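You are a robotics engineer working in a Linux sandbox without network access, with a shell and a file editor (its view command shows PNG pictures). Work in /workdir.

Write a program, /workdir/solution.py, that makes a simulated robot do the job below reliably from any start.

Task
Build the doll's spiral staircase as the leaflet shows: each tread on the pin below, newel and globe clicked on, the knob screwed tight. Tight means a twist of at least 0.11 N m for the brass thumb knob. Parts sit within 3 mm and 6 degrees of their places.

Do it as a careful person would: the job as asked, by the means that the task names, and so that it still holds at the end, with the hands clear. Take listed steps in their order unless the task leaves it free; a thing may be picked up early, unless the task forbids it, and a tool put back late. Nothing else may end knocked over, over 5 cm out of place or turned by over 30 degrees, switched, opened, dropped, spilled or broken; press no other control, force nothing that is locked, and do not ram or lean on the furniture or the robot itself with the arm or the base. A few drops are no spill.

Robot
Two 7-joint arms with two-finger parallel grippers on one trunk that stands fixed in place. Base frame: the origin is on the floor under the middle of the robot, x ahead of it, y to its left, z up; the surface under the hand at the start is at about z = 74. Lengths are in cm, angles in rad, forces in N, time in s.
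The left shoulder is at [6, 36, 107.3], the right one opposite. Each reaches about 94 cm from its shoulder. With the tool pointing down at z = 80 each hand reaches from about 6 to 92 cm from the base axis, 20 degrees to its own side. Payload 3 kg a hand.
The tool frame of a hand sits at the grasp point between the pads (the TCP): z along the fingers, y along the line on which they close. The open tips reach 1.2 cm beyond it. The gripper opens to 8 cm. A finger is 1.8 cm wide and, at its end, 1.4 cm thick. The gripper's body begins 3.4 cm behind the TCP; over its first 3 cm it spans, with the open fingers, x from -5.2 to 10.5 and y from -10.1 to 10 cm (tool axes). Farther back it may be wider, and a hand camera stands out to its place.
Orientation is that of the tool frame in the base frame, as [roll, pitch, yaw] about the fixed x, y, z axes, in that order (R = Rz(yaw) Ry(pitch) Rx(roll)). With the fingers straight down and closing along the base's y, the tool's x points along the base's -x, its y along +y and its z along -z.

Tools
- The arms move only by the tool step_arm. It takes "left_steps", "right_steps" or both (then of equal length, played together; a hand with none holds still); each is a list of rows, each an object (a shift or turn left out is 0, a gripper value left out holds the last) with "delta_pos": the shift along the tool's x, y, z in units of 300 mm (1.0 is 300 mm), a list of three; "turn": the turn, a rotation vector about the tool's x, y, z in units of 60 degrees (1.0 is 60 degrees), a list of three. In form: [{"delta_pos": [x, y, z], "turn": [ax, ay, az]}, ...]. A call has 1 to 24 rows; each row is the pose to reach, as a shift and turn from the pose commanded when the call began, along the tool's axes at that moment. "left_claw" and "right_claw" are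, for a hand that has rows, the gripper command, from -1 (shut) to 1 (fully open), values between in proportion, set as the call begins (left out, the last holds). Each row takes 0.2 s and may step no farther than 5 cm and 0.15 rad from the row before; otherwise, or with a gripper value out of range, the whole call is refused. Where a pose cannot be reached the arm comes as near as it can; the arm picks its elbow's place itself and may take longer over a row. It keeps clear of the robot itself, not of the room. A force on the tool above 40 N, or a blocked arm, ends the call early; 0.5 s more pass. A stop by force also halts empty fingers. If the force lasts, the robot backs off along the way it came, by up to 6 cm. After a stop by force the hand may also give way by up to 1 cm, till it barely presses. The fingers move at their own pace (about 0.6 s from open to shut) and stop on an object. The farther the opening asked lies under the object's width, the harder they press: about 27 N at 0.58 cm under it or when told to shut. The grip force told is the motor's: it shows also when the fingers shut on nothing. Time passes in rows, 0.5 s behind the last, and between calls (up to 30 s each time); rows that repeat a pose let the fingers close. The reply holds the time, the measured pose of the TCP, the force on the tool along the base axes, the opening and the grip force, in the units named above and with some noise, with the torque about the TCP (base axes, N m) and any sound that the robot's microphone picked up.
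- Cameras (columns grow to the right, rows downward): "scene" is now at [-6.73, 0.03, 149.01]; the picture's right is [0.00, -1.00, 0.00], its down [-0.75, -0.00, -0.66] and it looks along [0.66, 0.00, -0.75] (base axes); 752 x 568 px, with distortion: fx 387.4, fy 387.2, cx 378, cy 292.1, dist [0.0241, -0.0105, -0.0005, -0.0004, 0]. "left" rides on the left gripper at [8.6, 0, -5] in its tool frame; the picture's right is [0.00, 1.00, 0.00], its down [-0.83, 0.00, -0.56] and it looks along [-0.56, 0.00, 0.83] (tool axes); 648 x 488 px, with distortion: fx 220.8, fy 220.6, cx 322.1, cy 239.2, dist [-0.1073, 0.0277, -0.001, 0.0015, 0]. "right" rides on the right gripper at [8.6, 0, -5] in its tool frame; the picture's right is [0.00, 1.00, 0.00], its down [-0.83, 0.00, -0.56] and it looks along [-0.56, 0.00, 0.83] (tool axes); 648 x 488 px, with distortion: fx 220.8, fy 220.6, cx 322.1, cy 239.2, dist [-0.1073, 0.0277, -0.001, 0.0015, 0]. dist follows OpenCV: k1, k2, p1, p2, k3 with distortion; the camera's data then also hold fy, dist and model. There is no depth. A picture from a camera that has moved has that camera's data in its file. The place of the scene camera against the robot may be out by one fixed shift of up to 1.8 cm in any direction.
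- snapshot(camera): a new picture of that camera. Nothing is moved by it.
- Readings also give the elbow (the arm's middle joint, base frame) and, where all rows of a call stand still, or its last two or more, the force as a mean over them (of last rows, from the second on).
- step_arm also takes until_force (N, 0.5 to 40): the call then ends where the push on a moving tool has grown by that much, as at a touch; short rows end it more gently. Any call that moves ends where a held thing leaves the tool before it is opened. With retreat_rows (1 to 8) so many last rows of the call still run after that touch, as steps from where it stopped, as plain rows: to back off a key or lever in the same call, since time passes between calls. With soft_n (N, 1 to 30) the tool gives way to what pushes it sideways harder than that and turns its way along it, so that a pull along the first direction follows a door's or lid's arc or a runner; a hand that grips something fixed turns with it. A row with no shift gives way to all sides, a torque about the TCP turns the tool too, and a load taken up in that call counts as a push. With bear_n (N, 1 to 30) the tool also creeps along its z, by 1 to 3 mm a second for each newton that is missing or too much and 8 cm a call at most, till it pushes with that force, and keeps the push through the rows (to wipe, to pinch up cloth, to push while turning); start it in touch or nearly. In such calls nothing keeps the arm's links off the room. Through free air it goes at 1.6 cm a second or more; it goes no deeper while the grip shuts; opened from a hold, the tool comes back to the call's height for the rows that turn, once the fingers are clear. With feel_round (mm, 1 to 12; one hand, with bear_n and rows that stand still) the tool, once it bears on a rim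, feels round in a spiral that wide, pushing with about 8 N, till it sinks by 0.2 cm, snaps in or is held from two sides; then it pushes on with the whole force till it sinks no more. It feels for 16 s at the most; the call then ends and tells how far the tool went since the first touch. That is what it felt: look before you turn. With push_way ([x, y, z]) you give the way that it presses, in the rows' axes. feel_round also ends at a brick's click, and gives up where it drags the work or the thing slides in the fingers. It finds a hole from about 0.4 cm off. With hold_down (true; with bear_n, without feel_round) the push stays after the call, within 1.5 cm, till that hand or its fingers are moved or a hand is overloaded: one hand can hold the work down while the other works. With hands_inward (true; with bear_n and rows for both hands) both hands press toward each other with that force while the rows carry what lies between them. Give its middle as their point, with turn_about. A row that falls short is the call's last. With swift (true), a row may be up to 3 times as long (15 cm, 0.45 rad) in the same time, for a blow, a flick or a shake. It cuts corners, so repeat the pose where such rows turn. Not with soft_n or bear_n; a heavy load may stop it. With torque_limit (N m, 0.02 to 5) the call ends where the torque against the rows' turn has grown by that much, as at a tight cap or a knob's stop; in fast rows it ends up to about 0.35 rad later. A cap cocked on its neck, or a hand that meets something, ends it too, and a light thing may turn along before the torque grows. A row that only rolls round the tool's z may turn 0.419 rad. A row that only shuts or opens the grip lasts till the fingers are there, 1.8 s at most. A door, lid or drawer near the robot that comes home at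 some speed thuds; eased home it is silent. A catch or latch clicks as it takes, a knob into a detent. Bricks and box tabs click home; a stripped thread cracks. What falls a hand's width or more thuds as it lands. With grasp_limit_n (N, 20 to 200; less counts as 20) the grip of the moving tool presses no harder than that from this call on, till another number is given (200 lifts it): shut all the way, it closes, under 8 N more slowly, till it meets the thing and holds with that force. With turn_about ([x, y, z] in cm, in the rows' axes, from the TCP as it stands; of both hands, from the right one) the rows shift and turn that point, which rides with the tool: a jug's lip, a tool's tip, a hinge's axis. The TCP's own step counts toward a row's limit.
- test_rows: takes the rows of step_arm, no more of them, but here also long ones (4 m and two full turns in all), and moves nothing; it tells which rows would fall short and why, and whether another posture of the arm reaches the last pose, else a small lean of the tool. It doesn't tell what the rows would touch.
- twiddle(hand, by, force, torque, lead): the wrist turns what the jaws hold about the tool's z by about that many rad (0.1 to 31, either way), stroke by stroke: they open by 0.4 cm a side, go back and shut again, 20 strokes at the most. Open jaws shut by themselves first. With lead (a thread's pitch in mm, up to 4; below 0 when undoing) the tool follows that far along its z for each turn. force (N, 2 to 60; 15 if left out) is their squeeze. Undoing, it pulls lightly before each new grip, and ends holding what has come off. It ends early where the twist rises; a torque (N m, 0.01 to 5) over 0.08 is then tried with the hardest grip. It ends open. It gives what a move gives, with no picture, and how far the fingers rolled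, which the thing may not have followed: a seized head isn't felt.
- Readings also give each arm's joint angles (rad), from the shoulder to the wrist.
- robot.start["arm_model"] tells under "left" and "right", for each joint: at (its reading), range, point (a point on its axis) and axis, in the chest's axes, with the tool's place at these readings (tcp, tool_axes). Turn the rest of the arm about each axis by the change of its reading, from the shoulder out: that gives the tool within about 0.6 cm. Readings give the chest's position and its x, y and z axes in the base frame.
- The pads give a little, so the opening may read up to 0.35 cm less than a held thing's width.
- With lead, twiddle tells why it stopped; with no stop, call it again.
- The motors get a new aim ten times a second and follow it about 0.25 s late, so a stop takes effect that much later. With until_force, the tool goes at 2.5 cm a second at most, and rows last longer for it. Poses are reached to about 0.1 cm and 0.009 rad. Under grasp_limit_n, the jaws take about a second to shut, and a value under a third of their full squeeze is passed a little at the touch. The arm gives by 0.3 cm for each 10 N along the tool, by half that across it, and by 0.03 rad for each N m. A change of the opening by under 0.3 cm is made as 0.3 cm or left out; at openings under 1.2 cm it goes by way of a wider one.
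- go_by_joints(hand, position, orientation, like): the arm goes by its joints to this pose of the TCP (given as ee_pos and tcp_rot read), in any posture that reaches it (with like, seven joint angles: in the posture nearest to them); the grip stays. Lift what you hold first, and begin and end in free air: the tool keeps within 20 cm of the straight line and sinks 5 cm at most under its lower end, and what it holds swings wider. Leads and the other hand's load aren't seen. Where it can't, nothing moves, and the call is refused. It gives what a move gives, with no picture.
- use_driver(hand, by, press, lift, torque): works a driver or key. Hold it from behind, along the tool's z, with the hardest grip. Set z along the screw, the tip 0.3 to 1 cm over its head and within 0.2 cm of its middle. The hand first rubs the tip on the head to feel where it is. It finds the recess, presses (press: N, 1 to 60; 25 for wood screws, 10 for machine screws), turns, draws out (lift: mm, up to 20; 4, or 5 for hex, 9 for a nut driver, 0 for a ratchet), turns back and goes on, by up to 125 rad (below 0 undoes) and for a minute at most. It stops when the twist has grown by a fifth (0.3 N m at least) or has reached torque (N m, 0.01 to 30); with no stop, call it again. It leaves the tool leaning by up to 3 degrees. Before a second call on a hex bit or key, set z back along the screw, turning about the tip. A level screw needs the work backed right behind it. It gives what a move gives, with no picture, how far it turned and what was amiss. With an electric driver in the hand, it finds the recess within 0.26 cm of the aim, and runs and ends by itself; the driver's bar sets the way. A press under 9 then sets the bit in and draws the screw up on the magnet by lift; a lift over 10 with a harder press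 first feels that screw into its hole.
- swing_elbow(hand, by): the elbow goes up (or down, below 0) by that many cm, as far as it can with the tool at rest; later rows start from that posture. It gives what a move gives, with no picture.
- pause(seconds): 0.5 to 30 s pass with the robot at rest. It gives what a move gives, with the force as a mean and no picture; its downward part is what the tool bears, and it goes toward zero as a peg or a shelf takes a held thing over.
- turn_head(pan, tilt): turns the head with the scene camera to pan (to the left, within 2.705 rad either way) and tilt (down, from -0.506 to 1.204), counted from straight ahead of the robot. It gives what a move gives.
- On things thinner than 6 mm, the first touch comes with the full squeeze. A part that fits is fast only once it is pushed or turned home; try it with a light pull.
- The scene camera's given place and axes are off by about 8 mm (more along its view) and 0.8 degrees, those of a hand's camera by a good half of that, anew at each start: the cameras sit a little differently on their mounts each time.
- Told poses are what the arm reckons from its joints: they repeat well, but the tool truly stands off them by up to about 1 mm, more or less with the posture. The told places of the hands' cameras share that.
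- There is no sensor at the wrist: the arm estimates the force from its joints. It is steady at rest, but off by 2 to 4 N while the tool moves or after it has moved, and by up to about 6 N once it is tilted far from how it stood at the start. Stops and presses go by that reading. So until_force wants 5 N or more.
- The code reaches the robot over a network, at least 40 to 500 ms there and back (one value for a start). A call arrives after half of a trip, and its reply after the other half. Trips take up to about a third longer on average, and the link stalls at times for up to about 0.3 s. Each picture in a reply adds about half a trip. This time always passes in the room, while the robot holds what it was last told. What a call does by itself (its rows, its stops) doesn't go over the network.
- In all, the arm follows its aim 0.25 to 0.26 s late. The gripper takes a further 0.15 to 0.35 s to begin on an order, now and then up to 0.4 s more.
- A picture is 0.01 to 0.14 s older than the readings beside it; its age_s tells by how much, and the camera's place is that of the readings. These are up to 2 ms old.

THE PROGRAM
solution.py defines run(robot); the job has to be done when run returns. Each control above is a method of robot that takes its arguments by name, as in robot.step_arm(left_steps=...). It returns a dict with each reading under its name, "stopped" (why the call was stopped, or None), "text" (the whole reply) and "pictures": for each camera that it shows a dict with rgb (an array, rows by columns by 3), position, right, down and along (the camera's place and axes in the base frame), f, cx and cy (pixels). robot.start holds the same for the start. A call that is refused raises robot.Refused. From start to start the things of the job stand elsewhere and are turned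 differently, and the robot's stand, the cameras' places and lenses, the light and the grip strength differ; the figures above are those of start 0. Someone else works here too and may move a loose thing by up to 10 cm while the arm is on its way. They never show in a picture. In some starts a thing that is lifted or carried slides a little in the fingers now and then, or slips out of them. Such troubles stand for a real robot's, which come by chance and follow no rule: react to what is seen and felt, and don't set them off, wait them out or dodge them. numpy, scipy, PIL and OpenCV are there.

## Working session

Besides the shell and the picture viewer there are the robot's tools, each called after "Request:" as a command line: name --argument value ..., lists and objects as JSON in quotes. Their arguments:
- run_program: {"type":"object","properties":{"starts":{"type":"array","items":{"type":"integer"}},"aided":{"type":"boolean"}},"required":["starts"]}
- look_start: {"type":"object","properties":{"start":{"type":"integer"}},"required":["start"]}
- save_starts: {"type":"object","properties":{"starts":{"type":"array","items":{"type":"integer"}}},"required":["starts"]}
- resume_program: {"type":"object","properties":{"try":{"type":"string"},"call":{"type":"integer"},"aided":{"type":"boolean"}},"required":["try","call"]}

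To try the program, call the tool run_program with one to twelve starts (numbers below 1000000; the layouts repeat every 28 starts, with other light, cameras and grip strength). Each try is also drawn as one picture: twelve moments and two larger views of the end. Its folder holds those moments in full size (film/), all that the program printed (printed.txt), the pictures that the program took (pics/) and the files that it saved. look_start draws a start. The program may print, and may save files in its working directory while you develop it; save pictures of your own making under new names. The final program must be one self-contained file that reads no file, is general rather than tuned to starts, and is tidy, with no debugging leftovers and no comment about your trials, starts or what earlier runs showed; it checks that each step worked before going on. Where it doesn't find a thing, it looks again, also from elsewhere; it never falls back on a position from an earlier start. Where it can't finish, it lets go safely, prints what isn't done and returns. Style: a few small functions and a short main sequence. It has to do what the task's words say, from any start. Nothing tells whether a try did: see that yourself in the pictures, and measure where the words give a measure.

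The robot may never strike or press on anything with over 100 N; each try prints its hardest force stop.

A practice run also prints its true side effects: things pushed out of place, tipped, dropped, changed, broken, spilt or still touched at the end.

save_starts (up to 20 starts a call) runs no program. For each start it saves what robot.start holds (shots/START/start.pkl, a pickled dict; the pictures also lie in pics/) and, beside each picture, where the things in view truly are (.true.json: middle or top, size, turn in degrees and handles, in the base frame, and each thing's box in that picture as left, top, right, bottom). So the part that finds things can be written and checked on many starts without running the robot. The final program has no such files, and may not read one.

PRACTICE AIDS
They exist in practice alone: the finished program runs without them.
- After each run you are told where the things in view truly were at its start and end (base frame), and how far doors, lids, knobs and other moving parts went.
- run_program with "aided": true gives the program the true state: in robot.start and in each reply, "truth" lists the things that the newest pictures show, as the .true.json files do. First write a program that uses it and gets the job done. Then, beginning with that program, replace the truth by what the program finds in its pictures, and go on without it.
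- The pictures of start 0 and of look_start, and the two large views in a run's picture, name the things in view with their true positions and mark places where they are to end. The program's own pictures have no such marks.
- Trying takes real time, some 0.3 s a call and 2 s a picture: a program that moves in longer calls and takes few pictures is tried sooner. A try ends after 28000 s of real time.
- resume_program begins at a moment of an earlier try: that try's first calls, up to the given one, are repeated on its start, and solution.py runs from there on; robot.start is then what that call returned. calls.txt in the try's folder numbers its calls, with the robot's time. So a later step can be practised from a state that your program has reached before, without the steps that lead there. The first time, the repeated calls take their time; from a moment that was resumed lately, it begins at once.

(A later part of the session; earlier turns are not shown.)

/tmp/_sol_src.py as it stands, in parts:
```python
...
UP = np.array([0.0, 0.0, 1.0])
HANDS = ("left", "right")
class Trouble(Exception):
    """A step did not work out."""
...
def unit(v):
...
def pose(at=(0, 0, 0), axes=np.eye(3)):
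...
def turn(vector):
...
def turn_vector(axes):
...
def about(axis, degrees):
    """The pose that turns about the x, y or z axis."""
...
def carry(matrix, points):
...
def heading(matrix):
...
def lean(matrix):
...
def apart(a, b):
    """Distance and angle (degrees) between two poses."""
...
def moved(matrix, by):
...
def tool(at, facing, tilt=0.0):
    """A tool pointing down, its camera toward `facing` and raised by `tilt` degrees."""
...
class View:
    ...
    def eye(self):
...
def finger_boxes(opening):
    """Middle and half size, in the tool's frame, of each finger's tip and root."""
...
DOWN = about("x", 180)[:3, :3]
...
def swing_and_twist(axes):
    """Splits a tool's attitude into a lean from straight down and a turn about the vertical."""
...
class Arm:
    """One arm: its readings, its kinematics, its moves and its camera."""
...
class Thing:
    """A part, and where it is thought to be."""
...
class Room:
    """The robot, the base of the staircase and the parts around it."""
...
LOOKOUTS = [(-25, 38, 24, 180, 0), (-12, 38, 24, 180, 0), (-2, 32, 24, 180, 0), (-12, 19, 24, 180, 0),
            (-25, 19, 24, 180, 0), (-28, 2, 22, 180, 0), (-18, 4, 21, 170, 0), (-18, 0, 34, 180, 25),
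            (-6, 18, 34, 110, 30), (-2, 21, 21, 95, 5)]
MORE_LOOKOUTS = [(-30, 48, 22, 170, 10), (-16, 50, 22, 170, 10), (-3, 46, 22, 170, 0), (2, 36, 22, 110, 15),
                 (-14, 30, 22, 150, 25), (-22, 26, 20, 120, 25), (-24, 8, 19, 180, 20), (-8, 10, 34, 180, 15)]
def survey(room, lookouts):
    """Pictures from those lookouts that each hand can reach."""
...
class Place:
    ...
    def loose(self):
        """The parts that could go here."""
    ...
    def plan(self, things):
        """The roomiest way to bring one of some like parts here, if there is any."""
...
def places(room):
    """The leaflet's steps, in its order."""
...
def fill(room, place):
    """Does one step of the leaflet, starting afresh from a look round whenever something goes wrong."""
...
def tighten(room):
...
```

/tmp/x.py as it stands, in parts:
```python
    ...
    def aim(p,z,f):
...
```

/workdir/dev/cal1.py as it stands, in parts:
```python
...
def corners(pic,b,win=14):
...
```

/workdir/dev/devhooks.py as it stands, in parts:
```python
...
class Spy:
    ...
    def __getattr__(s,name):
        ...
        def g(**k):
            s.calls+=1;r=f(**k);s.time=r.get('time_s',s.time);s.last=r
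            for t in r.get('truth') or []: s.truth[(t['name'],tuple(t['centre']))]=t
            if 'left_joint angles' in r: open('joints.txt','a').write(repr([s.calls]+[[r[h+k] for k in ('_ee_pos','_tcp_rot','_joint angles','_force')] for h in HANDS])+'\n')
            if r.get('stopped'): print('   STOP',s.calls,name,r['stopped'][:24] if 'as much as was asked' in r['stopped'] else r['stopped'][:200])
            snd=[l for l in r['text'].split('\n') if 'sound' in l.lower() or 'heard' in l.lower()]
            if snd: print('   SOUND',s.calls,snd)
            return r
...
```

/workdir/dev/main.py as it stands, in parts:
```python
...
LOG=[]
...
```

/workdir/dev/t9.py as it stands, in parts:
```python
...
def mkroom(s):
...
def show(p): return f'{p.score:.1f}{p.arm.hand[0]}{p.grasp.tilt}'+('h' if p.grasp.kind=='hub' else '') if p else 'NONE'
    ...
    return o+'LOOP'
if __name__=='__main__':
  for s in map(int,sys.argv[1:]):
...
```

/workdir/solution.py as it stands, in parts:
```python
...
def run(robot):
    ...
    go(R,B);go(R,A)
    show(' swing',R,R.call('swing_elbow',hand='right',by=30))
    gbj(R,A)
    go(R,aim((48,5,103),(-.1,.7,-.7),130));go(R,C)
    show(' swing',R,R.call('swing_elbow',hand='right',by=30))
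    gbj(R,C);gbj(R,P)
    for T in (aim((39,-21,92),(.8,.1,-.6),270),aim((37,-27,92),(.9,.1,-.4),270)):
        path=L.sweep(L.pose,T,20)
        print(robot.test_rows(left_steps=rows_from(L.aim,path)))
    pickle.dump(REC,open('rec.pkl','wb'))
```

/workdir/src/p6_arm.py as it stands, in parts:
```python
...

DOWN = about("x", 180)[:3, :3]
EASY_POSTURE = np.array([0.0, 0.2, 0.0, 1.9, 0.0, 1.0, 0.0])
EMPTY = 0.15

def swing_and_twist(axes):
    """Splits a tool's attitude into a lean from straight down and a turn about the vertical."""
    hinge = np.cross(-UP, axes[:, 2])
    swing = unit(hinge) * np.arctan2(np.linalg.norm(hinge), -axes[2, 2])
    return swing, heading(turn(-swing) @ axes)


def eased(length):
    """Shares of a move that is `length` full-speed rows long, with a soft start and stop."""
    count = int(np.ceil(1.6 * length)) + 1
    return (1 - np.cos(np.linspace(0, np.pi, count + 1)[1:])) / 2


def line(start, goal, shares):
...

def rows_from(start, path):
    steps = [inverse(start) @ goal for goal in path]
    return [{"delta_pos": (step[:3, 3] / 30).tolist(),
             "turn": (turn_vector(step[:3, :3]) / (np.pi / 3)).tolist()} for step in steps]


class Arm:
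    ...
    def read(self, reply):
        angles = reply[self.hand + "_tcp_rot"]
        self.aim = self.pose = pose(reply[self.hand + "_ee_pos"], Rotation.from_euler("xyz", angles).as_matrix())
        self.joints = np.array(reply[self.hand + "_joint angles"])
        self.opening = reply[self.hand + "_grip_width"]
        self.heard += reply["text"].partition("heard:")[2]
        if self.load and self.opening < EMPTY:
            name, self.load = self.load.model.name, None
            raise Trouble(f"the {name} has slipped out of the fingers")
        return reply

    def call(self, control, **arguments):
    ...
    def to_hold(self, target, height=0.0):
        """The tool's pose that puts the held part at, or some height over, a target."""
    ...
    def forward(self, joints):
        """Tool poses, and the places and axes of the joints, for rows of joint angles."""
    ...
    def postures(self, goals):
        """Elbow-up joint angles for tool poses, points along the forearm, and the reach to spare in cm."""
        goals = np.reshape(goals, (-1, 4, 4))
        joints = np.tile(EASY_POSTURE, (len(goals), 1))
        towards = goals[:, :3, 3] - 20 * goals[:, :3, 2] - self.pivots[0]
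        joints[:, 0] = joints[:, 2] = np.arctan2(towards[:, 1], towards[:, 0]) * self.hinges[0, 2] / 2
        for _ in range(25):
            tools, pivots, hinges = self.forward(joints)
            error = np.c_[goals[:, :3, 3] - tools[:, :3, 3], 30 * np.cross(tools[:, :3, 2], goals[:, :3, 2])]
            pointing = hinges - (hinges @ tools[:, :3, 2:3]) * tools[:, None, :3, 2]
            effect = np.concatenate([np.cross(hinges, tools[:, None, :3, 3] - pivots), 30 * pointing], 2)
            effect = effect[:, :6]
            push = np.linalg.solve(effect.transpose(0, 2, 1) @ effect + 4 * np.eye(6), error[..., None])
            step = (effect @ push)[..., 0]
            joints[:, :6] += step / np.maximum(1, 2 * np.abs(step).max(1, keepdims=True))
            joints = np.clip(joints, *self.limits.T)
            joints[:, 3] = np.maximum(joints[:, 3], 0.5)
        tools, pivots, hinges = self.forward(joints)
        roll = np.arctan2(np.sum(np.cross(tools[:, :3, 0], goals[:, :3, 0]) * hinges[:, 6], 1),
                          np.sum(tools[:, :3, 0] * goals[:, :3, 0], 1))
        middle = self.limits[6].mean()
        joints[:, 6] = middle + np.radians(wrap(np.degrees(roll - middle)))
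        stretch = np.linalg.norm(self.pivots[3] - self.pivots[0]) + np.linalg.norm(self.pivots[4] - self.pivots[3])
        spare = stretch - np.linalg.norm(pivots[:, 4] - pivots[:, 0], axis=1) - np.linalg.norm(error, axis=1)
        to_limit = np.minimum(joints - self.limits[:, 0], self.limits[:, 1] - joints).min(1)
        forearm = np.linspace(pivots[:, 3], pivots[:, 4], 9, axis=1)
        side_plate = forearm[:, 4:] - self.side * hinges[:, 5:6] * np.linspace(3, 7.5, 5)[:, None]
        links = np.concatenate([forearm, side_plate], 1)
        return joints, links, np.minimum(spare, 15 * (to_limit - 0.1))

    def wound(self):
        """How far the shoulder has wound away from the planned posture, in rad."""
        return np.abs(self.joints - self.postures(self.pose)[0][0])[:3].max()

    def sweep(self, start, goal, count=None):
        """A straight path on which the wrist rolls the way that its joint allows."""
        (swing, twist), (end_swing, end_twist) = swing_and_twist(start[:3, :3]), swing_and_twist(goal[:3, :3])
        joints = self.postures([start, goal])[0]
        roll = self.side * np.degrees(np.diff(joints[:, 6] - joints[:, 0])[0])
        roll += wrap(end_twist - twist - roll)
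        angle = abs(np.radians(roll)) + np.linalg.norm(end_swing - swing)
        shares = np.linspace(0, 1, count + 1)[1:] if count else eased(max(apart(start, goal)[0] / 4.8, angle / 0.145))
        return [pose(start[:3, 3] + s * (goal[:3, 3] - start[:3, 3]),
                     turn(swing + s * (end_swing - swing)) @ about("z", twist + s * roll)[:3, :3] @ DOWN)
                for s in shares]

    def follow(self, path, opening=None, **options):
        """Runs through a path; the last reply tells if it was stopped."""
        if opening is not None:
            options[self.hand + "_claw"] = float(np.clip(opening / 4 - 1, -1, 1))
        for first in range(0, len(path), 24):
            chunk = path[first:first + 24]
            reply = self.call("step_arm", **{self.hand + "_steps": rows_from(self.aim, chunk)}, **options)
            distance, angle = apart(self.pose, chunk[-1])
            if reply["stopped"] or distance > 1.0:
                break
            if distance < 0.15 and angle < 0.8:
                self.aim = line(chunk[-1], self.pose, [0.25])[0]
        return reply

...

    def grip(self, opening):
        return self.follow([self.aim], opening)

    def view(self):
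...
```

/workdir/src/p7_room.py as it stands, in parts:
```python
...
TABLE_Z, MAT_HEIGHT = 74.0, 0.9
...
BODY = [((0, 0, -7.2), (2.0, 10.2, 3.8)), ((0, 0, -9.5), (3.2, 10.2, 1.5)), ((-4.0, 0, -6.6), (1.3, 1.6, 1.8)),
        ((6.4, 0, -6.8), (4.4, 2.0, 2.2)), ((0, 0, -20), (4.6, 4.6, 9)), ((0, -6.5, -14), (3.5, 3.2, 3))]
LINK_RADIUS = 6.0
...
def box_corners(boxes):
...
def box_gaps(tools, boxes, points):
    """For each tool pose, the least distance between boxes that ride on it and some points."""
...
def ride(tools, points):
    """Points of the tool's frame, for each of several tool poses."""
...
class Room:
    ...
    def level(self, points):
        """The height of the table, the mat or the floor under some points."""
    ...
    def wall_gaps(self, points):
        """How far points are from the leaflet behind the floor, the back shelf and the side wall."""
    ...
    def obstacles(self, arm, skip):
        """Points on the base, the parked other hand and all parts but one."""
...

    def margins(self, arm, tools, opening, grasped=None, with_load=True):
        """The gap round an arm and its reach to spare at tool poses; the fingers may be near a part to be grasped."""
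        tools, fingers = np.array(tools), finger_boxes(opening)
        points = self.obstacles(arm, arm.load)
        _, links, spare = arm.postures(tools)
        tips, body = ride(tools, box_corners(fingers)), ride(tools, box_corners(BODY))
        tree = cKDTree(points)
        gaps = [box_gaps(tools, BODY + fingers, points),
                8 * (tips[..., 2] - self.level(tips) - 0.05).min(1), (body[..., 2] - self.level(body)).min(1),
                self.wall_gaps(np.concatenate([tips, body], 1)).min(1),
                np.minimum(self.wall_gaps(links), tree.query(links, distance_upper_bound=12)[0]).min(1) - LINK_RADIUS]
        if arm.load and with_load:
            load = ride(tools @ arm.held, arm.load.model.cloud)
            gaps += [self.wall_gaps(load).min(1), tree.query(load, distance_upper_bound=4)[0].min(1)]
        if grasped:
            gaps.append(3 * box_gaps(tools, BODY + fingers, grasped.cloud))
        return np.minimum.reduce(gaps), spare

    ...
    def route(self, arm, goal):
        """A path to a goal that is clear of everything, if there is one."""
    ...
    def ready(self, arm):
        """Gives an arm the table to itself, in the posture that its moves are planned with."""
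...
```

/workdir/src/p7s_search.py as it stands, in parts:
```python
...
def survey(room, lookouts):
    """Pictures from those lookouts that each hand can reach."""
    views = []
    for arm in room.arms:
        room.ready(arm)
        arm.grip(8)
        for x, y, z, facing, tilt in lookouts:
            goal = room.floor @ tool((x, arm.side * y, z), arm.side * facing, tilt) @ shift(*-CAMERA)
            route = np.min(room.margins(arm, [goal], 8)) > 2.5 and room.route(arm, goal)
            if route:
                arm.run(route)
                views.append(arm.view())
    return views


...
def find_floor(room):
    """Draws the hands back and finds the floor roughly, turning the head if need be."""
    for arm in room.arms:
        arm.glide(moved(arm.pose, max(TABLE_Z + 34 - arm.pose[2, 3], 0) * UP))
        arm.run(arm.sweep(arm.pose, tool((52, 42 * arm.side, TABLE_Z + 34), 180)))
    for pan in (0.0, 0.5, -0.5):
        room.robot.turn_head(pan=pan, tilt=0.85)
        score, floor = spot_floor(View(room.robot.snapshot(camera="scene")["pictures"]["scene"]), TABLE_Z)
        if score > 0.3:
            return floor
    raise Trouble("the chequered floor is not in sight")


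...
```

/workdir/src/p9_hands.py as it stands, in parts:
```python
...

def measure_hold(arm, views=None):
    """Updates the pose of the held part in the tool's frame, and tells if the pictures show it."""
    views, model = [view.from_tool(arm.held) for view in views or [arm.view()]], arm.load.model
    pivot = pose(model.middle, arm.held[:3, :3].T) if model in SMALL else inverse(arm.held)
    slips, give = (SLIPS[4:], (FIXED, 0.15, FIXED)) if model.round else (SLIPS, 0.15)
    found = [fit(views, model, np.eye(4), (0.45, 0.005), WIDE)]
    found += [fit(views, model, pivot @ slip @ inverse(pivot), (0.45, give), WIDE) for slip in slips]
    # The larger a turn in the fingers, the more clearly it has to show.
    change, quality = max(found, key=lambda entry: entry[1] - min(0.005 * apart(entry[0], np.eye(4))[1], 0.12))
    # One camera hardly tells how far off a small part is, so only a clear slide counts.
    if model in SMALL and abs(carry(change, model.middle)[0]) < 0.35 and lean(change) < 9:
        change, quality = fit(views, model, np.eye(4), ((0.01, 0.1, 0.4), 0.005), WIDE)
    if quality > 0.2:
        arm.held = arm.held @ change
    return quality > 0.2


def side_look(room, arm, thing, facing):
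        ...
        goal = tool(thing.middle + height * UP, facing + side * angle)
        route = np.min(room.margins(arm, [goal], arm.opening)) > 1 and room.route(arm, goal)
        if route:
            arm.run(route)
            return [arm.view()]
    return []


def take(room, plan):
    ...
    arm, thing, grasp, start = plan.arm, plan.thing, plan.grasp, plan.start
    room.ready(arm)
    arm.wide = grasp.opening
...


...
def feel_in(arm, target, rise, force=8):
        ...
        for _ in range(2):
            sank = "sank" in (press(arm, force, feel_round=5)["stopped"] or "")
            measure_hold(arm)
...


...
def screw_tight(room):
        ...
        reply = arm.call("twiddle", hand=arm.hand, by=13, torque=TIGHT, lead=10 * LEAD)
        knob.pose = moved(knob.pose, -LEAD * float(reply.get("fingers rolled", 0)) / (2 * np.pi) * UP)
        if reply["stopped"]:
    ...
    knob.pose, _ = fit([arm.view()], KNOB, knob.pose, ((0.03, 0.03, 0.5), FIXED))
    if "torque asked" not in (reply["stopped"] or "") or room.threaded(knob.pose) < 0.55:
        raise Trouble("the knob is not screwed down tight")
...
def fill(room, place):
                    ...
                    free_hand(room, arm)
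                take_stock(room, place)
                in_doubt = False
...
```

View /workdir/runs/028_start31/film.png

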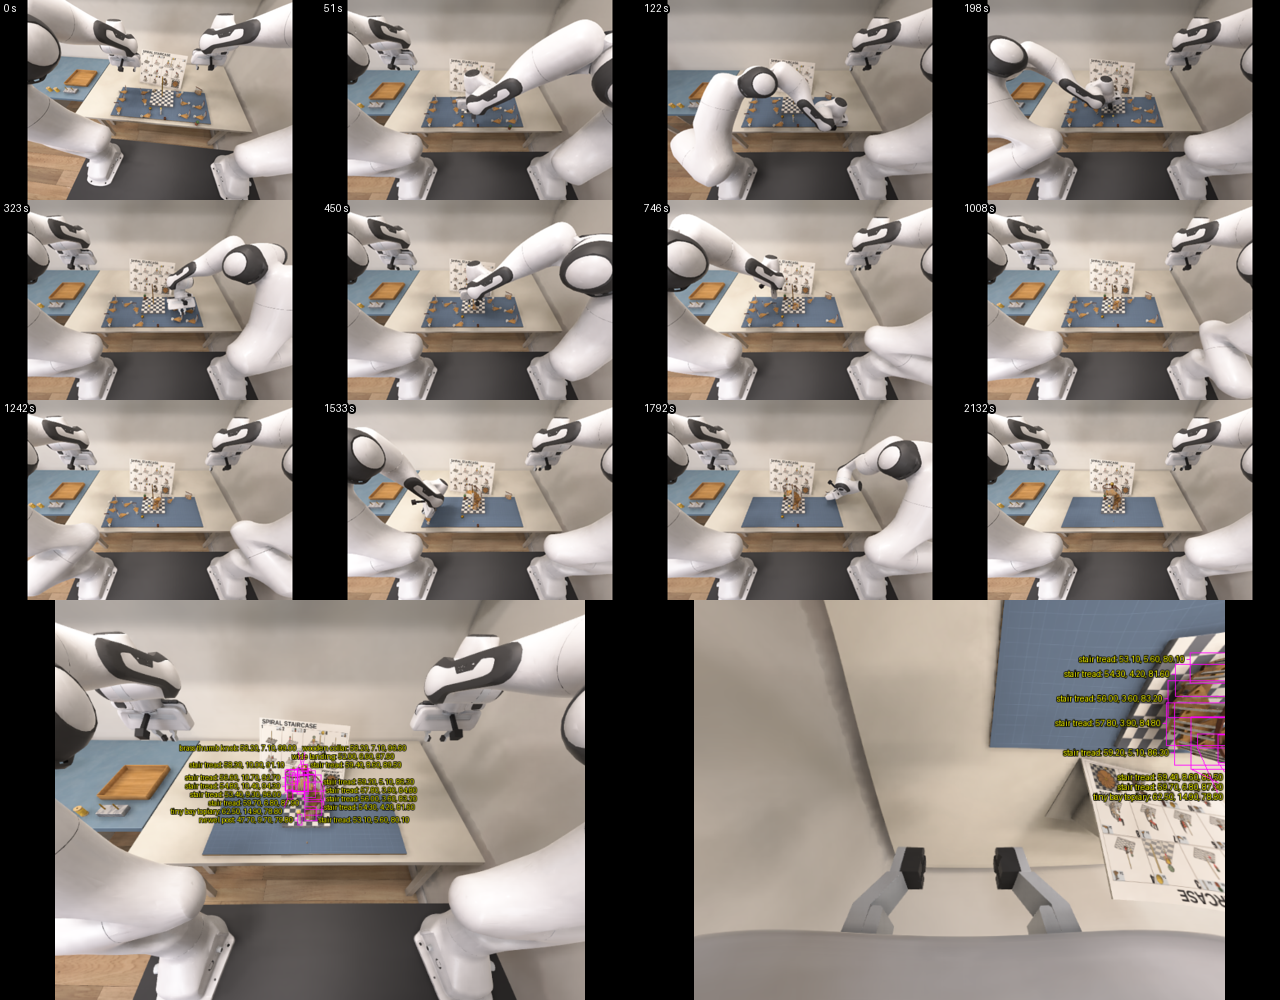

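```bash
cd /workdir; cp -r src /tmp/src_028; python - <<'E'
import re
s=open('src/p6_arm.py').read()
a=s.index('def swing_and_twist');b=s.index('def eased')
s=s[:a]+s[b:]
s=s.replace('DOWN = about("x", 180)[:3, :3]\n','')
s=s.replace('''def rows_from(start, path):''','''def smooth_line(start, goal, pace=4.5):
    """The rows of a straight move, of at most `pace` cm each."""
    distance, angle = apart(start, goal)
    return line(start, goal, eased(max(distance / pace, angle / 8)))


def rows_from(start, path):''')
s=s.replace('''        """Elbow-up joint angles for tool poses, points along the forearm, and the reach to spare in cm."""''','''        """Elbow-up joint angles for tool poses."""''')
a=s.index('        stretch = np.linalg.norm(self.pivots[3]');b=s.index('    def follow(')
s=s[:a]+'''        return joints

    def track(self, joints, path):
        """The joint angles with which the arm follows a path from a posture: it always moves them least."""
        trail = []
        for goal in path:
            for _ in range(2):
                (at,), (pivots,), (hinges,) = self.forward(joints[None])
                effect = np.c_[np.cross(hinges, at[:3, 3] - pivots), 30 * hinges]
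                error = np.r_[goal[:3, 3] - at[:3, 3], 30 * turn_vector(goal[:3, :3] @ at[:3, :3].T)]
                step = effect @ np.linalg.solve(effect.T @ effect + np.eye(6), error)
                joints = np.clip(joints + step, *self.limits.T)
            trail.append(joints)
        return np.array(trail)

    def limbs(self, joints, goals):
        """Points along the forearm, and the reach to spare in cm, for postures that are meant for tool poses."""
        tools, pivots, hinges = self.forward(joints)
        miss = np.linalg.norm((goals - tools)[:, :3] * [20, 20, 20, 1], axis=(1, 2))
        stretch = np.linalg.norm(self.pivots[3] - self.pivots[0]) + np.linalg.norm(self.pivots[4] - self.pivots[3])
        spare = stretch - np.linalg.norm(pivots[:, 4] - pivots[:, 0], axis=1)
        to_limit = np.minimum(joints - self.limits[:, 0], self.limits[:, 1] - joints).min(1)
        forearm = np.linspace(pivots[:, 3], pivots[:, 4], 9, axis=1)
        side_plate = forearm[:, 4:] - self.side * hinges[:, 5:6] * np.linspace(3, 7.5, 5)[:, None]
        return np.concatenate([forearm, side_plate], 1), np.minimum(spare, 15 * (to_limit - 0.1)) - miss

'''+s[b:]
a=s.index('        for first in range(0, len(path), 24):');b=s.index('    def grip(')
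s=s[:a]+'''        for first in range(0, len(path), 23):
            chunk = path[max(first - 1, 0):first + 23]
            reply = self.call("step_arm", **{self.hand + "_steps": rows_from(self.aim, chunk)}, **options)
            distance, angle = apart(self.pose, chunk[-1])
            if reply["stopped"] or distance > 1.0 or angle > 5:
                break
            if distance < 0.15 and angle < 0.8:
                self.aim = line(chunk[-1], self.pose, [0.25])[0]
        return reply

    def check_arrival(self, reply, goal):
        distance, angle = apart(self.pose, goal)
        if reply["stopped"] or distance > 0.5 or angle > 3:
            raise Trouble(f"the {self.hand} arm fell short on its way ({reply['stopped'] or 'out of reach'})")

    def run(self, *corners):
        """Moves straight from corner to corner, in free air."""
        legs = [leg for leg in zip((self.aim, *corners), corners) if max(apart(*leg)) > 0.2]
        if legs:
            path = [step for leg in legs for step in smooth_line(*leg)] + [corners[-1]]
            self.check_arrival(self.follow(path), corners[-1])

    def swing(self, goal, posture):
        """Goes by the joints to a pose and a posture, and tells if the robot agreed to that."""
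        angles = Rotation.from_matrix(goal[:3, :3]).as_euler("xyz")
        try:
            reply = self.robot.go_by_joints(hand=self.hand, position=goal[:3, 3].tolist(),
                                            orientation=angles.tolist(), like=posture.tolist())
        except self.robot.Refused:
            return False
        self.check_arrival(self.read(reply), goal)
        return True

    def glide(self, goal, pace=4.5, **options):
        """Moves straight, by at most `pace` cm a row."""
        return self.follow(smooth_line(self.aim, goal, pace) + [goal], **options)

'''+s[b:]
open('src/p6_arm.py','w').write(s)

s=open('src/p7_room.py').read()
a=s.index('    def margins(');
s=s[:a]+'''    def shoulder_gaps(self, points):
        """How far points are from the foot and the shoulder of either arm."""
        distance = np.min([np.linalg.norm((points - arm.pivots[0])[..., :2], axis=-1) for arm in self.arms], 0)
        return distance - np.interp(points[..., 2] - self.arms[0].pivots[0, 2], (-20, -8, 12, 30), (10, 15, 15, 10))

    def margins(self, arm, tools, opening, grasped=None, with_load=True, joints=None):
        """The gap round an arm and its reach to spare at tool poses; the fingers may be near a part to be grasped."""
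        tools, fingers = np.array(tools), finger_boxes(opening)
        points = self.obstacles(arm, arm.load)
        links, spare = arm.limbs(arm.postures(tools) if joints is None else joints, tools)
        tips, body = ride(tools, box_corners(fingers)), ride(tools, box_corners(BODY))
        tree = cKDTree(points)
        gaps = [box_gaps(tools, BODY + fingers, points), self.shoulder_gaps(body).min(1),
                8 * (tips[..., 2] - self.level(tips) - 0.05).min(1), (body[..., 2] - self.level(body)).min(1),
                self.wall_gaps(np.concatenate([tips, body], 1)).min(1),
                np.minimum(self.wall_gaps(links), tree.query(links, distance_upper_bound=12)[0]).min(1) - LINK_RADIUS]
        if arm.load and with_load:
            load = ride(tools @ arm.held, arm.load.model.cloud)
            gaps += [self.wall_gaps(load).min(1), tree.query(load, distance_upper_bound=4)[0].min(1)]
        if grasped:
            gaps.append(3 * box_gaps(tools, BODY + fingers, grasped.cloud))
        return np.minimum.reduce(gaps), spare

    def posture_after(self, arm, joints, start, end, gap):
        """The posture at the end of a straight move, if the arm keeps a gap all round and is within its reach."""
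        distance, angle = apart(start, end)
        if max(distance, angle) < 0.2:
            return joints
        path = line(start, end, np.linspace(0, 1, int(distance / 2.5 + angle / 12) + 3)[1:])
        trail = arm.track(joints, path)
        gaps, spare = self.margins(arm, path, arm.opening, joints=trail)
        return trail[-1] if gaps.min() >= gap and spare.min() > -0.5 else None

    def leads_to(self, posture, *move):
        """Whether a straight move is clear and ends near a posture."""
        joints = self.posture_after(*move)
        return joints is not None and np.abs(joints - posture).max() < 0.35

    def can_swing(self, arm, joints, posture):
        """Whether an even turn of all joints keeps the arm clear and the hand near its straight way."""
        trail = np.linspace(joints, posture, int(np.abs(posture - joints).sum() / 0.2) + 3)
        tools = arm.forward(trail)[0]
        course = tools[:, :3, 3]
        strays = np.linalg.norm(course - np.linspace(course[0], course[-1], len(course)), axis=1).max() > 18
        sinks = course[:, 2].min() < course[[0, -1], 2].min() - 4
        return not (strays or sinks) and self.margins(arm, tools, arm.opening, joints=trail)[0].min() > 2.9

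    def detours(self, arm, goal):
        """Poses over the hand and over a goal between which to cross, the low and direct ones first."""
        hanging = 1 + goal[2, 3] - carry(goal @ arm.held, arm.load.model.cloud)[:, 2].min() if arm.load else 3.0
        home = arm.pivots[0] + [45, 0, 0]
        for height in np.arange(max(min(arm.pose[2, 3], goal[2, 3]), TABLE_Z + 10 + hanging), TABLE_Z + 50, 4):
            for pull in (0, 0.2, 0.6):
                yield [moved(end, pull * (home - end[:3, 3]) * [1, 1, 0] + max(height - end[2, 3], 0) * UP)
                       for end in (arm.pose, goal)]

    def reach(self, arm, goal):
        """Takes a hand to a goal, in the posture planned for it, and tells if there was a clear way."""
        posture = arm.postures(goal)[0]
        ends = self.margins(arm, [arm.pose, goal], arm.opening, joints=np.array([arm.joints, posture]))[0]
        leaving, arriving = np.minimum(np.minimum(0.7 * ends, ends - 0.1), 2)
        gap = min(leaving, arriving) if apart(arm.pose, goal)[0] < 6 else 2
        if self.leads_to(posture, arm, arm.joints, arm.pose, goal, gap):
            arm.run(goal)
            return True
        for over_hand, over_goal in self.detours(arm, goal):
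            risen = self.posture_after(arm, arm.joints, arm.pose, over_hand, leaving)
            poised = None if risen is None else self.posture_after(arm, posture, goal, over_goal, arriving)
            if poised is None:
                continue
            if self.leads_to(poised, arm, risen, over_hand, over_goal, 2):
                arm.run(over_hand, over_goal, goal)
                return True
            if self.can_swing(arm, risen, poised):
                arm.run(over_hand)
                if arm.swing(over_goal, poised):
                    arm.run(goal)
                    return True
        return False

    def travel(self, arm, goal):
        if not self.reach(arm, goal):
            raise Trouble(f"no clear way for the {arm.hand} arm")

    def parking(self, arm):
        return tool((68, self.floor[1, 3] + 46 * arm.side, TABLE_Z + 34), 180)

    def is_parked(self, arm):
        return apart(arm.pose, self.parking(arm))[0] < 1

    def park(self, arm):
        """Takes a hand out of the way, to its own side; if need be the robot finds the way itself."""
        goal = self.parking(arm)
        if not (self.is_parked(arm) or self.reach(arm, goal)):
            arm.glide(moved(arm.pose, 8 * UP), 1.0, until_force=10)
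            if not arm.swing(goal, arm.postures(goal)[0]):
                raise Trouble(f"the {arm.hand} arm cannot get out of the way")
'''
open('src/p7_room.py','w').write(s)

s=open('src/p7s_search.py').read()
s=s.replace('room.ready(arm)','room.park(arm.other)')
s=s.replace('''            route = np.min(room.margins(arm, [goal], 8)) > 2.5 and room.route(arm, goal)
            if route:
                arm.run(route)
                views.append(arm.view())''','''            if np.min(room.margins(arm, [goal], 8)) > 2.5 and room.reach(arm, goal):
                views.append(arm.view())''')
s=s.replace('''        arm.glide(moved(arm.pose, max(TABLE_Z + 34 - arm.pose[2, 3], 0) * UP))
        arm.run(arm.sweep(arm.pose, tool((52, 42 * arm.side, TABLE_Z + 34), 180)))''','''        raised = moved(arm.pose, max(TABLE_Z + 34 - arm.pose[2, 3], 0) * UP)
        arm.run(raised, tool((52, 42 * arm.side, TABLE_Z + 34), 180))''')
open('src/p7s_search.py','w').write(s)

s=open('src/p9_hands.py').read()
s=s.replace('room.ready(arm)','room.park(arm.other)')
s=s.replace('''        route = np.min(room.margins(arm, [goal], arm.opening)) > 1 and room.route(arm, goal)
        if route:
            arm.run(route)
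            return''','''        if np.min(room.margins(arm, [goal], arm.opening)) > 1 and room.reach(arm, goal):
            return''')
s=s.replace('''        route = np.min(room.margins(arm, [arm.to_hold(target, 0.5)], arm.wide, with_load=False)) > 0.2 and \\
            room.route(arm, arm.to_hold(target, 2.0))
        if route:
            arm.run(route)
''','''        roomy = np.min(room.margins(arm, [arm.to_hold(target, 0.5)], arm.wide, with_load=False)) > 0.2
        if roomy and room.reach(arm, arm.to_hold(target, 2.0)):
''')
open('src/p9_hands.py','w').write(s)
E
grep -n "route\|sweep\|DOWN\|wound\|swing_and\|postures(" src/*.py dev/devhooks.py dev/notes.py dev/st.py dev/data.py dev/sol.py; cat dev/data.py dev/sol.py; python - <<'E'
import pickle
for s in range(28):
    r=pickle.load(open(f'/workdir/shots/{s}/start.pkl','rb'))
    print(s,r['left_ee_pos'],r['left_tcp_rot'],r['right_ee_pos'],r['right_tcp_rot'],r['arm_model']['left']['point'][0],r['chest position'])
E
```

```text
src/p6_arm.py:86:    def postures(self, goals):
src/p7_room.py:112:        links, spare = arm.limbs(arm.postures(tools) if joints is None else joints, tools)
src/p7_room.py:161:        posture = arm.postures(goal)[0]
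src/p7_room.py:198:            if not arm.swing(goal, arm.postures(goal)[0]):
dev/devhooks.py:13:    h=heading(at);return np.r_[np.degrees(swing_and_twist(at[:3,:3]@DOWN)[0])[:2],h].round(1)
from sol import *
import os
def survey(path):
    cache=path+'/cal.pkl'
    out,oj=pickle.load(open(path+'/survey.pkl','rb'))
    views=[View(o['pic'],o['hand'],o['tool']).balance(np.ones(3)) for o in out]
    if os.path.exists(cache): floor,m=pickle.load(open(cache,'rb'))
    else:
        floor,m=calibrate(views,74);pickle.dump((floor,m),open(cache,'wb'))
    T={}
    for v,o in zip(views,out):
        v.correct(m[v.hand]);v.name=o['name']
        for t in o['truth'] or []: T[(t['name'],tuple(t['centre']))]=t
    return views,floor,list(T.values()),oj
MODELS={'stair tread':TREAD,'wide landing':LANDING,'wooden collar':COLLAR,'tiny bay topiary':TOPIARY,'brass thumb knob':KNOB,'newel post':NEWEL}
def true_pose(t):
    c={'stair tread':(3.08,1.45,3.75),'wide landing':(3.08,2.55,3.8)}.get(t['name'],(0,0,t['size'][2]/2))
    return pose(t['centre'])@about('z',t['yaw'])@shift(*(-np.array(c)))
def balanced(views,floor):
    for h in HANDS:
        vs=[v for v in views if v.hand==h]
        if vs:
            c=colour_cast(vs,floor)
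            for v in vs:v.balance(c)
    return views
def start0():
    X=np.load('/workdir/dev/cal_start0.npy');V={}
    for run in ('005_start0','006_start0'):
        for n,p in pickle.load(open(f'/workdir/runs/{run}/pics.pkl','rb')).items():
            if n[0]=='h':continue
            h=p.get('hand') or ('left' if n[0]=='d' else 'right')
            v=View(p,h);A=np.c_[[0,1,0],[-.8264,0,-.563],[-.563,0,.8264]]
            v.tool=v.told@inverse(pose((8.55,0,-5.03),A));v.name=n
            V[n]=v.correct(X[6:12] if h=='right' else X[12:18])
    cache='/workdir/dev/cal_s0.pkl'
    if not os.path.exists(cache): pickle.dump(calibrate(list(V.values()),74),open(cache,'wb'))
    floor,m=pickle.load(open(cache,'rb'))
    for v in V.values(): v.correct(m[v.hand])
    balanced([v for n,v in V.items() if n[0] in 'rl'],floor)
    for h,k in (('left','l0'),('right','r0')):
        c=colour_cast([v for n,v in V.items() if n[0]==h[0]],floor)
        for v in V.values():
            if v.hand==h:v.balance(c)
    return V,floor
PAL=dict(wood=(255,0,255),white=(255,0,0),mahogany=(0,255,0),clay=(0,255,0),leaf=(255,255,0),brass=(0,0,255),yellow=(0,0,255),shade=(0,255,255))
def overlay(v,model,at,size=480,found=False,pad=8):
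    px=v.project(carry(at,model.points));c=(px.min(0)+px.max(0))/2;h=(px.max(0)-px.min(0)).max()/2+pad
    s=size/(2*h);M=np.array([[s,0,size/2-s*c[0]],[0,s,size/2-s*c[1]]])
    im=cv2.warpAffine(np.clip(v.rgb,0,255).astype(np.uint8),M,(size,size),flags=cv2.INTER_CUBIC)
    P,N,Cc=outline(v,model,at)
    if len(P):
        sp=v.project(carry(at,P))
        if found:
            g,w=edges(v,sp,N,Cc,2)
            for q,ww in zip(sp+g[:,None]*N,w):
                if ww>.25:cv2.circle(im,tuple(np.int32((M@[*q,1])*8)),8,(255,255,255),-1,cv2.LINE_AA,3)
        for q,k in zip(sp,Cc): cv2.circle(im,tuple(np.int32((M@[*q,1])*8)),8,PAL[list(COLOURS)[k]],-1,cv2.LINE_AA,3)
    return im[::-1,::-1]
from build import source
open('/tmp/_sol_src.py','w').write(source())
exec(compile(source(),'/tmp/_sol_src.py','exec'))
import pickle,json,time,glob,sys
from mont import mont
np.set_printoptions(precision=3,suppress=True,linewidth=170)
0 [44.91, 26.75, 99.35] [-3.14, 0.0, -3.139] [53.04, -22.61, 109.83] [3.14, 0.0, 3.141] [6.0, 36.0, 0.0] [0.01, -0.01, 107.28]
1 [46.76, 27.08, 100.62] [3.138, 0.0, 3.138] [62.98, -29.73, 109.3] [3.142, -0.002, 3.141] [6.0, 36.0, 0.0] [0.02, -0.01, 107.29]
2 [56.28, 23.48, 103.62] [3.141, 0.0, -3.14] [50.73, -13.29, 105.64] [3.141, 0.003, -3.136] [6.0, 36.0, 0.0] [0.0, 0.02, 107.28]
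3 [52.32, 24.52, 103.74] [-3.14, 0.002, -3.14] [50.47, -9.5, 102.47] [3.142, 0.0, -3.141] [6.0, 36.0, 0.0] [-0.01, 0.01, 107.31]
4 [53.82, 17.99, 108.99] [-3.142, -0.002, 3.142] [51.93, -30.52, 99.79] [-3.14, 0.0, -3.138] [6.0, 36.0, 0.0] [-0.01, -0.01, 107.3]
5 [64.25, 19.25, 103.04] [3.141, 0.0, -3.14] [55.98, -24.62, 105.12] [3.141, 0.0, 3.142] [6.0, 36.0, 0.0] [0.01, -0.0, 107.29]
6 [48.4, 3.63, 101.09] [-3.141, 0.002, 3.141] [44.2, -29.87, 105.3] [-3.142, 0.0, 3.141] [6.0, 36.0, 0.0] [-0.0, 0.02, 107.3]
7 [48.29, 23.65, 100.14] [3.142, 0.0, 3.141] [57.78, -14.12, 102.82] [3.142, 0.0, -3.141] [6.0, 36.0, 0.0] [0.01, -0.0, 107.3]
8 [49.1, 19.35, 109.87] [-3.14, -0.002, -3.14] [57.58, -34.26, 109.9] [-3.142, 0.0, -3.141] [6.0, 36.0, 0.0] [-0.01, -0.0, 107.29]
9 [50.96, 14.55, 103.21] [-3.142, 0.0, 3.141] [50.86, -33.09, 99.72] [-3.141, 0.0, 3.142] [6.0, 36.0, 0.0] [0.01, -0.02, 107.31]
10 [58.09, 33.63, 103.93] [3.142, 0.0, -3.14] [53.3, -21.84, 101.03] [3.142, 0.0, -3.142] [6.0, 36.0, 0.0] [-0.0, 0.02, 107.31]
11 [66.83, 18.91, 109.98] [-3.14, 0.0, 3.142] [52.48, -24.23, 107.13] [3.141, 0.002, -3.141] [6.0, 36.0, 0.0] [0.01, -0.01, 107.29]
12 [64.56, 23.72, 106.43] [-3.142, 0.0, -3.141] [53.7, -25.17, 100.12] [-3.142, 0.002, 3.142] [6.0, 36.0, 0.0] [0.01, 0.01, 107.31]
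13 [47.8, 19.85, 106.86] [3.14, 0.002, 3.138] [47.72, -19.8, 101.68] [-3.141, 0.0, 3.141] [6.0, 36.0, 0.0] [0.01, 0.01, 107.29]
14 [49.06, 22.08, 104.04] [3.14, 0.0, 3.142] [54.12, -23.45, 106.27] [-3.141, 0.0, -3.14] [6.0, 36.0, 0.0] [-0.0, 0.0, 107.28]
15 [53.37, 22.93, 103.55] [3.142, 0.0, -3.14] [51.04, -21.19, 105.4] [-3.14, 0.0, -3.14] [6.0, 36.0, 0.0] [0.0, -0.0, 107.31]
16 [59.69, 16.22, 105.29] [-3.141, 0.0, -3.14] [44.2, -29.38, 104.93] [3.141, 0.0, -3.142] [6.0, 36.0, 0.0] [0.01, 0.02, 107.3]
17 [52.35, 20.24, 102.7] [3.142, 0.0, 3.138] [58.17, -28.93, 106.68] [3.142, 0.0, -3.142] [6.0, 36.0, 0.0] [0.01, -0.0, 107.29]
18 [55.84, 23.85, 99.93] [-3.142, -0.002, -3.138] [49.01, -27.45, 101.01] [3.141, 0.0, 3.141] [6.0, 36.0, 0.0] [-0.01, 0.02, 107.31]
19 [52.49, 18.16, 106.8] [-3.142, 0.0, 3.142] [56.66, -26.78, 106.07] [3.138, 0.0, -3.141] [6.0, 36.0, 0.0] [-0.0, -0.01, 107.31]
20 [48.39, 3.94, 102.69] [3.141, 0.0, -3.14] [51.26, -36.63, 102.1] [-3.141, 0.0, -3.14] [6.0, 36.0, 0.0] [-0.0, -0.0, 107.29]
21 [51.11, 9.24, 101.49] [3.141, 0.001, -3.138] [53.62, -33.87, 101.31] [3.141, -0.002, 3.142] [6.0, 36.0, 0.0] [0.0, -0.01, 107.29]
22 [52.96, 36.89, 106.43] [3.141, 0.0, -3.14] [63.5, -20.92, 104.29] [-3.141, 0.0, -3.142] [6.0, 36.0, 0.0] [-0.02, 0.01, 107.3]
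23 [57.15, 27.96, 101.19] [3.141, 0.0, -3.14] [55.89, -21.93, 107.5] [3.142, 0.0, -3.141] [6.0, 36.0, 0.0] [-0.0, -0.03, 107.3]
24 [53.03, 16.01, 102.31] [-3.141, 0.0, -3.14] [52.67, -29.97, 109.58] [3.142, 0.0, 3.142] [6.0, 36.0, 0.0] [0.01, -0.0, 107.3]
25 [60.86, 17.92, 99.01] [3.142, 0.0, -3.14] [43.9, -32.46, 99.62] [3.141, 0.0, -3.141] [6.0, 36.0, 0.0] [0.0, 0.0, 107.3]
26 [57.52, 29.11, 101.28] [3.141, 0.0, 3.141] [57.2, -25.92, 101.39] [-3.141, 0.0, -3.142] [6.0, 36.0, 0.0] [-0.0, -0.01, 107.32]
27 [43.5, 28.07, 105.61] [-3.142, 0.0, -3.14] [53.33, -17.6, 101.71] [3.141, 0.0, -3.14] [6.0, 36.0, 0.0] [0.02, 0.0, 107.3]
```

```bash
cd /workdir; python - <<'E'
s=open('dev/devhooks.py').read()
s=s.replace('''    h=heading(at);return np.r_[np.degrees(swing_and_twist(at[:3,:3]@DOWN)[0])[:2],h].round(1)''','''    h=heading(at);return np.r_[unit(np.cross(UP,at[:3,2]))[:2]*lean(at),h].round(1)''')
s=s.replace('''            s.calls+=1;r=f(**k);''','''            s.calls+=1
            try: r=f(**k)
            except s.Refused as e: print('   REFUSED',s.calls,name,e);LOG.append('c%d refused %s'%(s.calls,name));raise
            if name=='go_by_joints': print('   SWING',s.calls,'off',np.round(np.array(r[k['hand']+'_joint angles'])-k['like'],2),'q2 %.2f'%k['like'][1],'dt %.1f'%(r['time_s']-s.time))
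            ''')
open('dev/devhooks.py','w').write(s)
E
cat > dev/kin.py <<'E'
"""kinematic stand-in: python kin.py LAYOUTS"""
import sys;sys.path.insert(0,'/workdir/dev')
from t9 import *
import sol
G=sol.__dict__
rng=np.random.default_rng(0)
class Fake:
    class Refused(Exception): pass
    def __init__(s,room):
        s.room=room;s.start=room.robot.start;s.t=0;s.swings=0;s.calls=0;s.width=1;s.worst=[];s.tag=''
        s.q={a.hand:a.postures(room.parking(a))[0] for a in room.arms};s.T={a.hand:room.parking(a) for a in room.arms};s.o=dict(left=8,right=8)
    def reply(s,stopped=None,text=''):
        r=dict(stopped=stopped,text=text);s.calls+=1
        for h in HANDS:
            r[h+'_ee_pos']=s.T[h][:3,3];r[h+'_tcp_rot']=Rotation.from_matrix(s.T[h][:3,:3]).as_euler('xyz');r[h+'_joint angles']=s.q[h];r[h+'_grip_width']=s.o[h]
        return r
    def step_arm(s,**k):
        h='left' if 'left_steps' in k else 'right';arm=s.room.arms[HANDS.index(h)]
        if h+'_claw' in k: s.o[h]=s.width if k[h+'_claw']<=-1 else 4*(k[h+'_claw']+1)
        path=[arm.aim@pose(30*np.array(r['delta_pos']),turn(np.pi/3*np.array(r['turn']))) for r in k[h+'_steps']]
        assert len(path)<=24
        for a,b in zip([arm.aim]+path,path):
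            d,an=apart(a,b);assert d<=5 and np.radians(an)<=.15,(d,an)
        trail=arm.track(s.q[h],path);s.q[h]=trail[-1];s.T[h]=arm.forward(trail[-1:])[0][0];s.t+=.2*len(path)+.7
        idx=list(range(len(path)))[::-3];links,spare=arm.limbs(trail[idx],np.array(path)[idx])
        pts=s.room.obstacles(arm,arm.load);lg=np.minimum(s.room.wall_gaps(links),cKDTree(pts).query(links,distance_upper_bound=12)[0]).min()-LINK_RADIUS
        tl=np.minimum(trail-arm.limits[:,0],arm.limits[:,1]-trail)
        if lg<.2 or tl.min()<.04: s.worst.append(f'{s.tag}/{sys._getframe(3).f_code.co_name}/{sys._getframe(4).f_code.co_name} link {lg:.1f} limit j{tl.min(0).argmin()+1} {tl.min():.2f} wound {np.abs(trail[-1]-arm.postures(path[-1])[0]).max():.1f}')
        return s.reply('sank' if 'feel_round' in k else 'pull' if k.get('until_force')==7 else None,'heard: snap' if 'bear_n' in k else '')
    def go_by_joints(s,hand,position,orientation,like):
        arm=s.room.arms[HANDS.index(hand)];T=pose(position,Rotation.from_euler('xyz',orientation).as_matrix());like=np.array(like)
        s.t+=.75+1.35*np.abs(like-s.q[hand]).max();s.swings+=1
        s.q[hand]=arm.track(like+rng.normal()*.08*np.array([1,0,-arm.side*-1*0-1,0,0,0,0]),[T,T])[-1];s.T[hand]=arm.forward(s.q[hand][None])[0][0]
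        return s.reply()
    def twiddle(s,**k): return dict(s.reply('torque asked'),**{'fingers rolled':37})
G['fit']=lambda views,model,guess,*a:(guess,1.)
G['measure_hold']=lambda *a:True
Arm.view=lambda self:None
_take=take
def take2(room,plan):
    room.robot.width=plan.grasp.width;room.robot.tag=plan.thing.model.name[:3]+'%.0f'%((plan.target[2,3]-76.3)/1.6)+show(plan);_take(room,plan)
G['take']=take2
def feel(arm,target,rise,force=8):
    arm.glide(arm.to_hold(target,rise+.5),.6);arm.glide(arm.to_hold(target),.25)
G['feel_in']=feel
G['take_stock']=lambda room,*a:None
G['print']=lambda *a:OUT.append(f'!!{ROOM[0].robot.tag}: '+str(a[0]))
OUT=[];ROOM=[0]
_reach=Room.reach;CPU=[]
def reach(self,arm,goal):
    t=time.process_time();r=_reach(self,arm,goal);CPU.append(time.process_time()-t)
    if not r: OUT.append(f'noway {self.robot.tag} {sys._getframe(1).f_code.co_name}/{sys._getframe(2).f_code.co_name}')
    return r
Room.reach=reach
if __name__=='__main__':
  for s in map(int,sys.argv[1:]):
    room=ROOM[0]=mkroom(s);t0=time.time();OUT.clear();CPU.clear();f=Fake(room);room.robot=f
    for a in room.arms: a.robot=f;a.read(f.reply())
    steps=list(places(room));room.finished=[Thing(p.model,p.pose) for p in steps]
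    n=len(survey(room,LOOKOUTS));m=len(survey(room,MORE_LOOKOUTS));tags=[]
    for place in steps:
        if not place.loose(): room.things.append(Thing(place.model,place.pose,True));continue
        try: fill(room,place);tags.append(f.tag)
        except Trouble as e:
            OUT.append('FAILED '+str(e))
            for t in place.loose()[:1]: t.pose=place.pose;t.placed=True
            for a in room.arms: a.load=None
    f.tag='tight'
    try: tighten(room);[room.park(a) for a in room.arms]
    except Trouble as e: OUT.append('FAILED '+str(e))
    print(s,room.floor[:2,3],'views',n,m,'moves %.0fs swings %d calls %d cpu %.0f reach %.0f max %.1f'%(f.t,f.swings,f.calls,time.time()-t0,sum(CPU),max(CPU)),' '.join(t[3:] for t in tags))
    for o in list(dict.fromkeys(OUT+f.worst))[:14]: print('    ',o)
    sys.stdout.flush()
E
(OMP_NUM_THREADS=1 timeout 550 python dev/kin.py 7 3 > /tmp/k1.txt 2>&1 &  OMP_NUM_THREADS=1 timeout 550 python dev/kin.py 0 12 > /tmp/k2.txt 2>&1; wait); cat /tmp/k1.txt /tmp/k2.txt
```

```text
Traceback (most recent call last):
  File "/workdir/dev/kin.py", line 60, in <module>
    n=len(survey(room,LOOKOUTS));m=len(survey(room,MORE_LOOKOUTS));tags=[]
          ~~~~~~^^^^^^^^^^^^^^^
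TypeError: survey() takes 1 positional argument but 2 were given
Traceback (most recent call last):
  File "/workdir/dev/kin.py", line 60, in <module>
    n=len(survey(room,LOOKOUTS));m=len(survey(room,MORE_LOOKOUTS));tags=[]
          ~~~~~~^^^^^^^^^^^^^^^
TypeError: survey() takes 1 positional argument but 2 were given
```

```bash
cd /workdir; sed -i "s/n=len(survey(room,LOOKOUTS));m=len(survey(room,MORE_LOOKOUTS))/n=len(G['survey'](room,LOOKOUTS));m=len(G['survey'](room,MORE_LOOKOUTS))/" dev/kin.py
(OMP_NUM_THREADS=1 timeout 550 python dev/kin.py 7 3 > /tmp/k1.txt 2>&1 &  OMP_NUM_THREADS=1 timeout 550 python dev/kin.py 0 12 > /tmp/k2.txt 2>&1; wait); cat /tmp/k1.txt /tmp/k2.txt
```

```text
7 [75.4  2. ] views 18 14 moves 1068s swings 20 calls 433 cpu 45 reach 12 max 1.0 01.4l-30 02.7l0 02.3r55 12.0r55 22.4r55 32.0l55 41.6r55 51.6r55 62.5l65 71.5l65 82.5r55 92.0r30 101.6r0 112.4r45 121.3l0 141.5l0
     noway tre22.4l55 travel/look_at_guide
     !!tre22.4l55: no clear way for the left arm; looking again
     noway tre62.2l55 travel/look_at_guide
     !!tre62.2l55: no clear way for the left arm; looking again
     noway tre62.2l55 set_down/free_hand
     noway tre81.4r30 travel/look_at_guide
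     !!tre81.4r30: no clear way for the right arm; looking again
     !!tight: the knob is not screwed down tight; trying again
3 [55.4  7. ] views 17 14 moves 1021s swings 14 calls 414 cpu 62 reach 13 max 0.8 02.0l0 02.5l0 02.4r55 11.9r45 22.3l55 31.9l55 42.5l55 52.3l55 62.1l65 72.3r55 82.4l45 92.5l30 102.7l30 112.6r45 122.1r0 142.2r0
     noway tre12.3r55 travel/take
     !!tre12.3r55: no clear way for the right arm; looking again
     noway tre12.1r55 travel/take
     !!tre12.1r55: no clear way for the right arm; looking again
     noway tre51.8l45 travel/look_at_guide
     !!tre51.8l45: no clear way for the left arm; looking again
     noway tre62.4l55 travel/look_at_guide
     !!tre62.4l55: no clear way for the left arm; looking again
     noway kno142.2r0 side_look/take
     !!tight: the knob is not screwed down tight; trying again
0 [65.4  2. ] views 20 16 moves 1072s swings 18 calls 429 cpu 50 reach 8 max 0.4 02.1l0 02.7l0 02.4r55 12.4r55 22.4l55 32.3l55 42.0l55 52.3r55 62.4l55 72.3r65 82.4l45 92.6l15 102.0r15 112.3r15 122.1l0 142.1l0
     !!tight: the knob is not screwed down tight; trying again
12 [75.4 -8. ] views 18 13 moves 1060s swings 24 calls 432 cpu 94 reach 12 max 1.0 00.9l-30 02.7l0 01.8r45 12.4r55 22.3r55 31.1r45 41.3r-45 52.0r55 61.7l65 71.5r55 81.1r-15 92.6r30 101.7l30 112.6r45 121.7r0 141.9r0
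     noway tre62.1l65 travel/look_at_guide
     !!tre62.1l65: no clear way for the left arm; looking again
     noway tre62.1l65 set_down/free_hand
     !!tight: the knob is not screwed down tight; trying again
```

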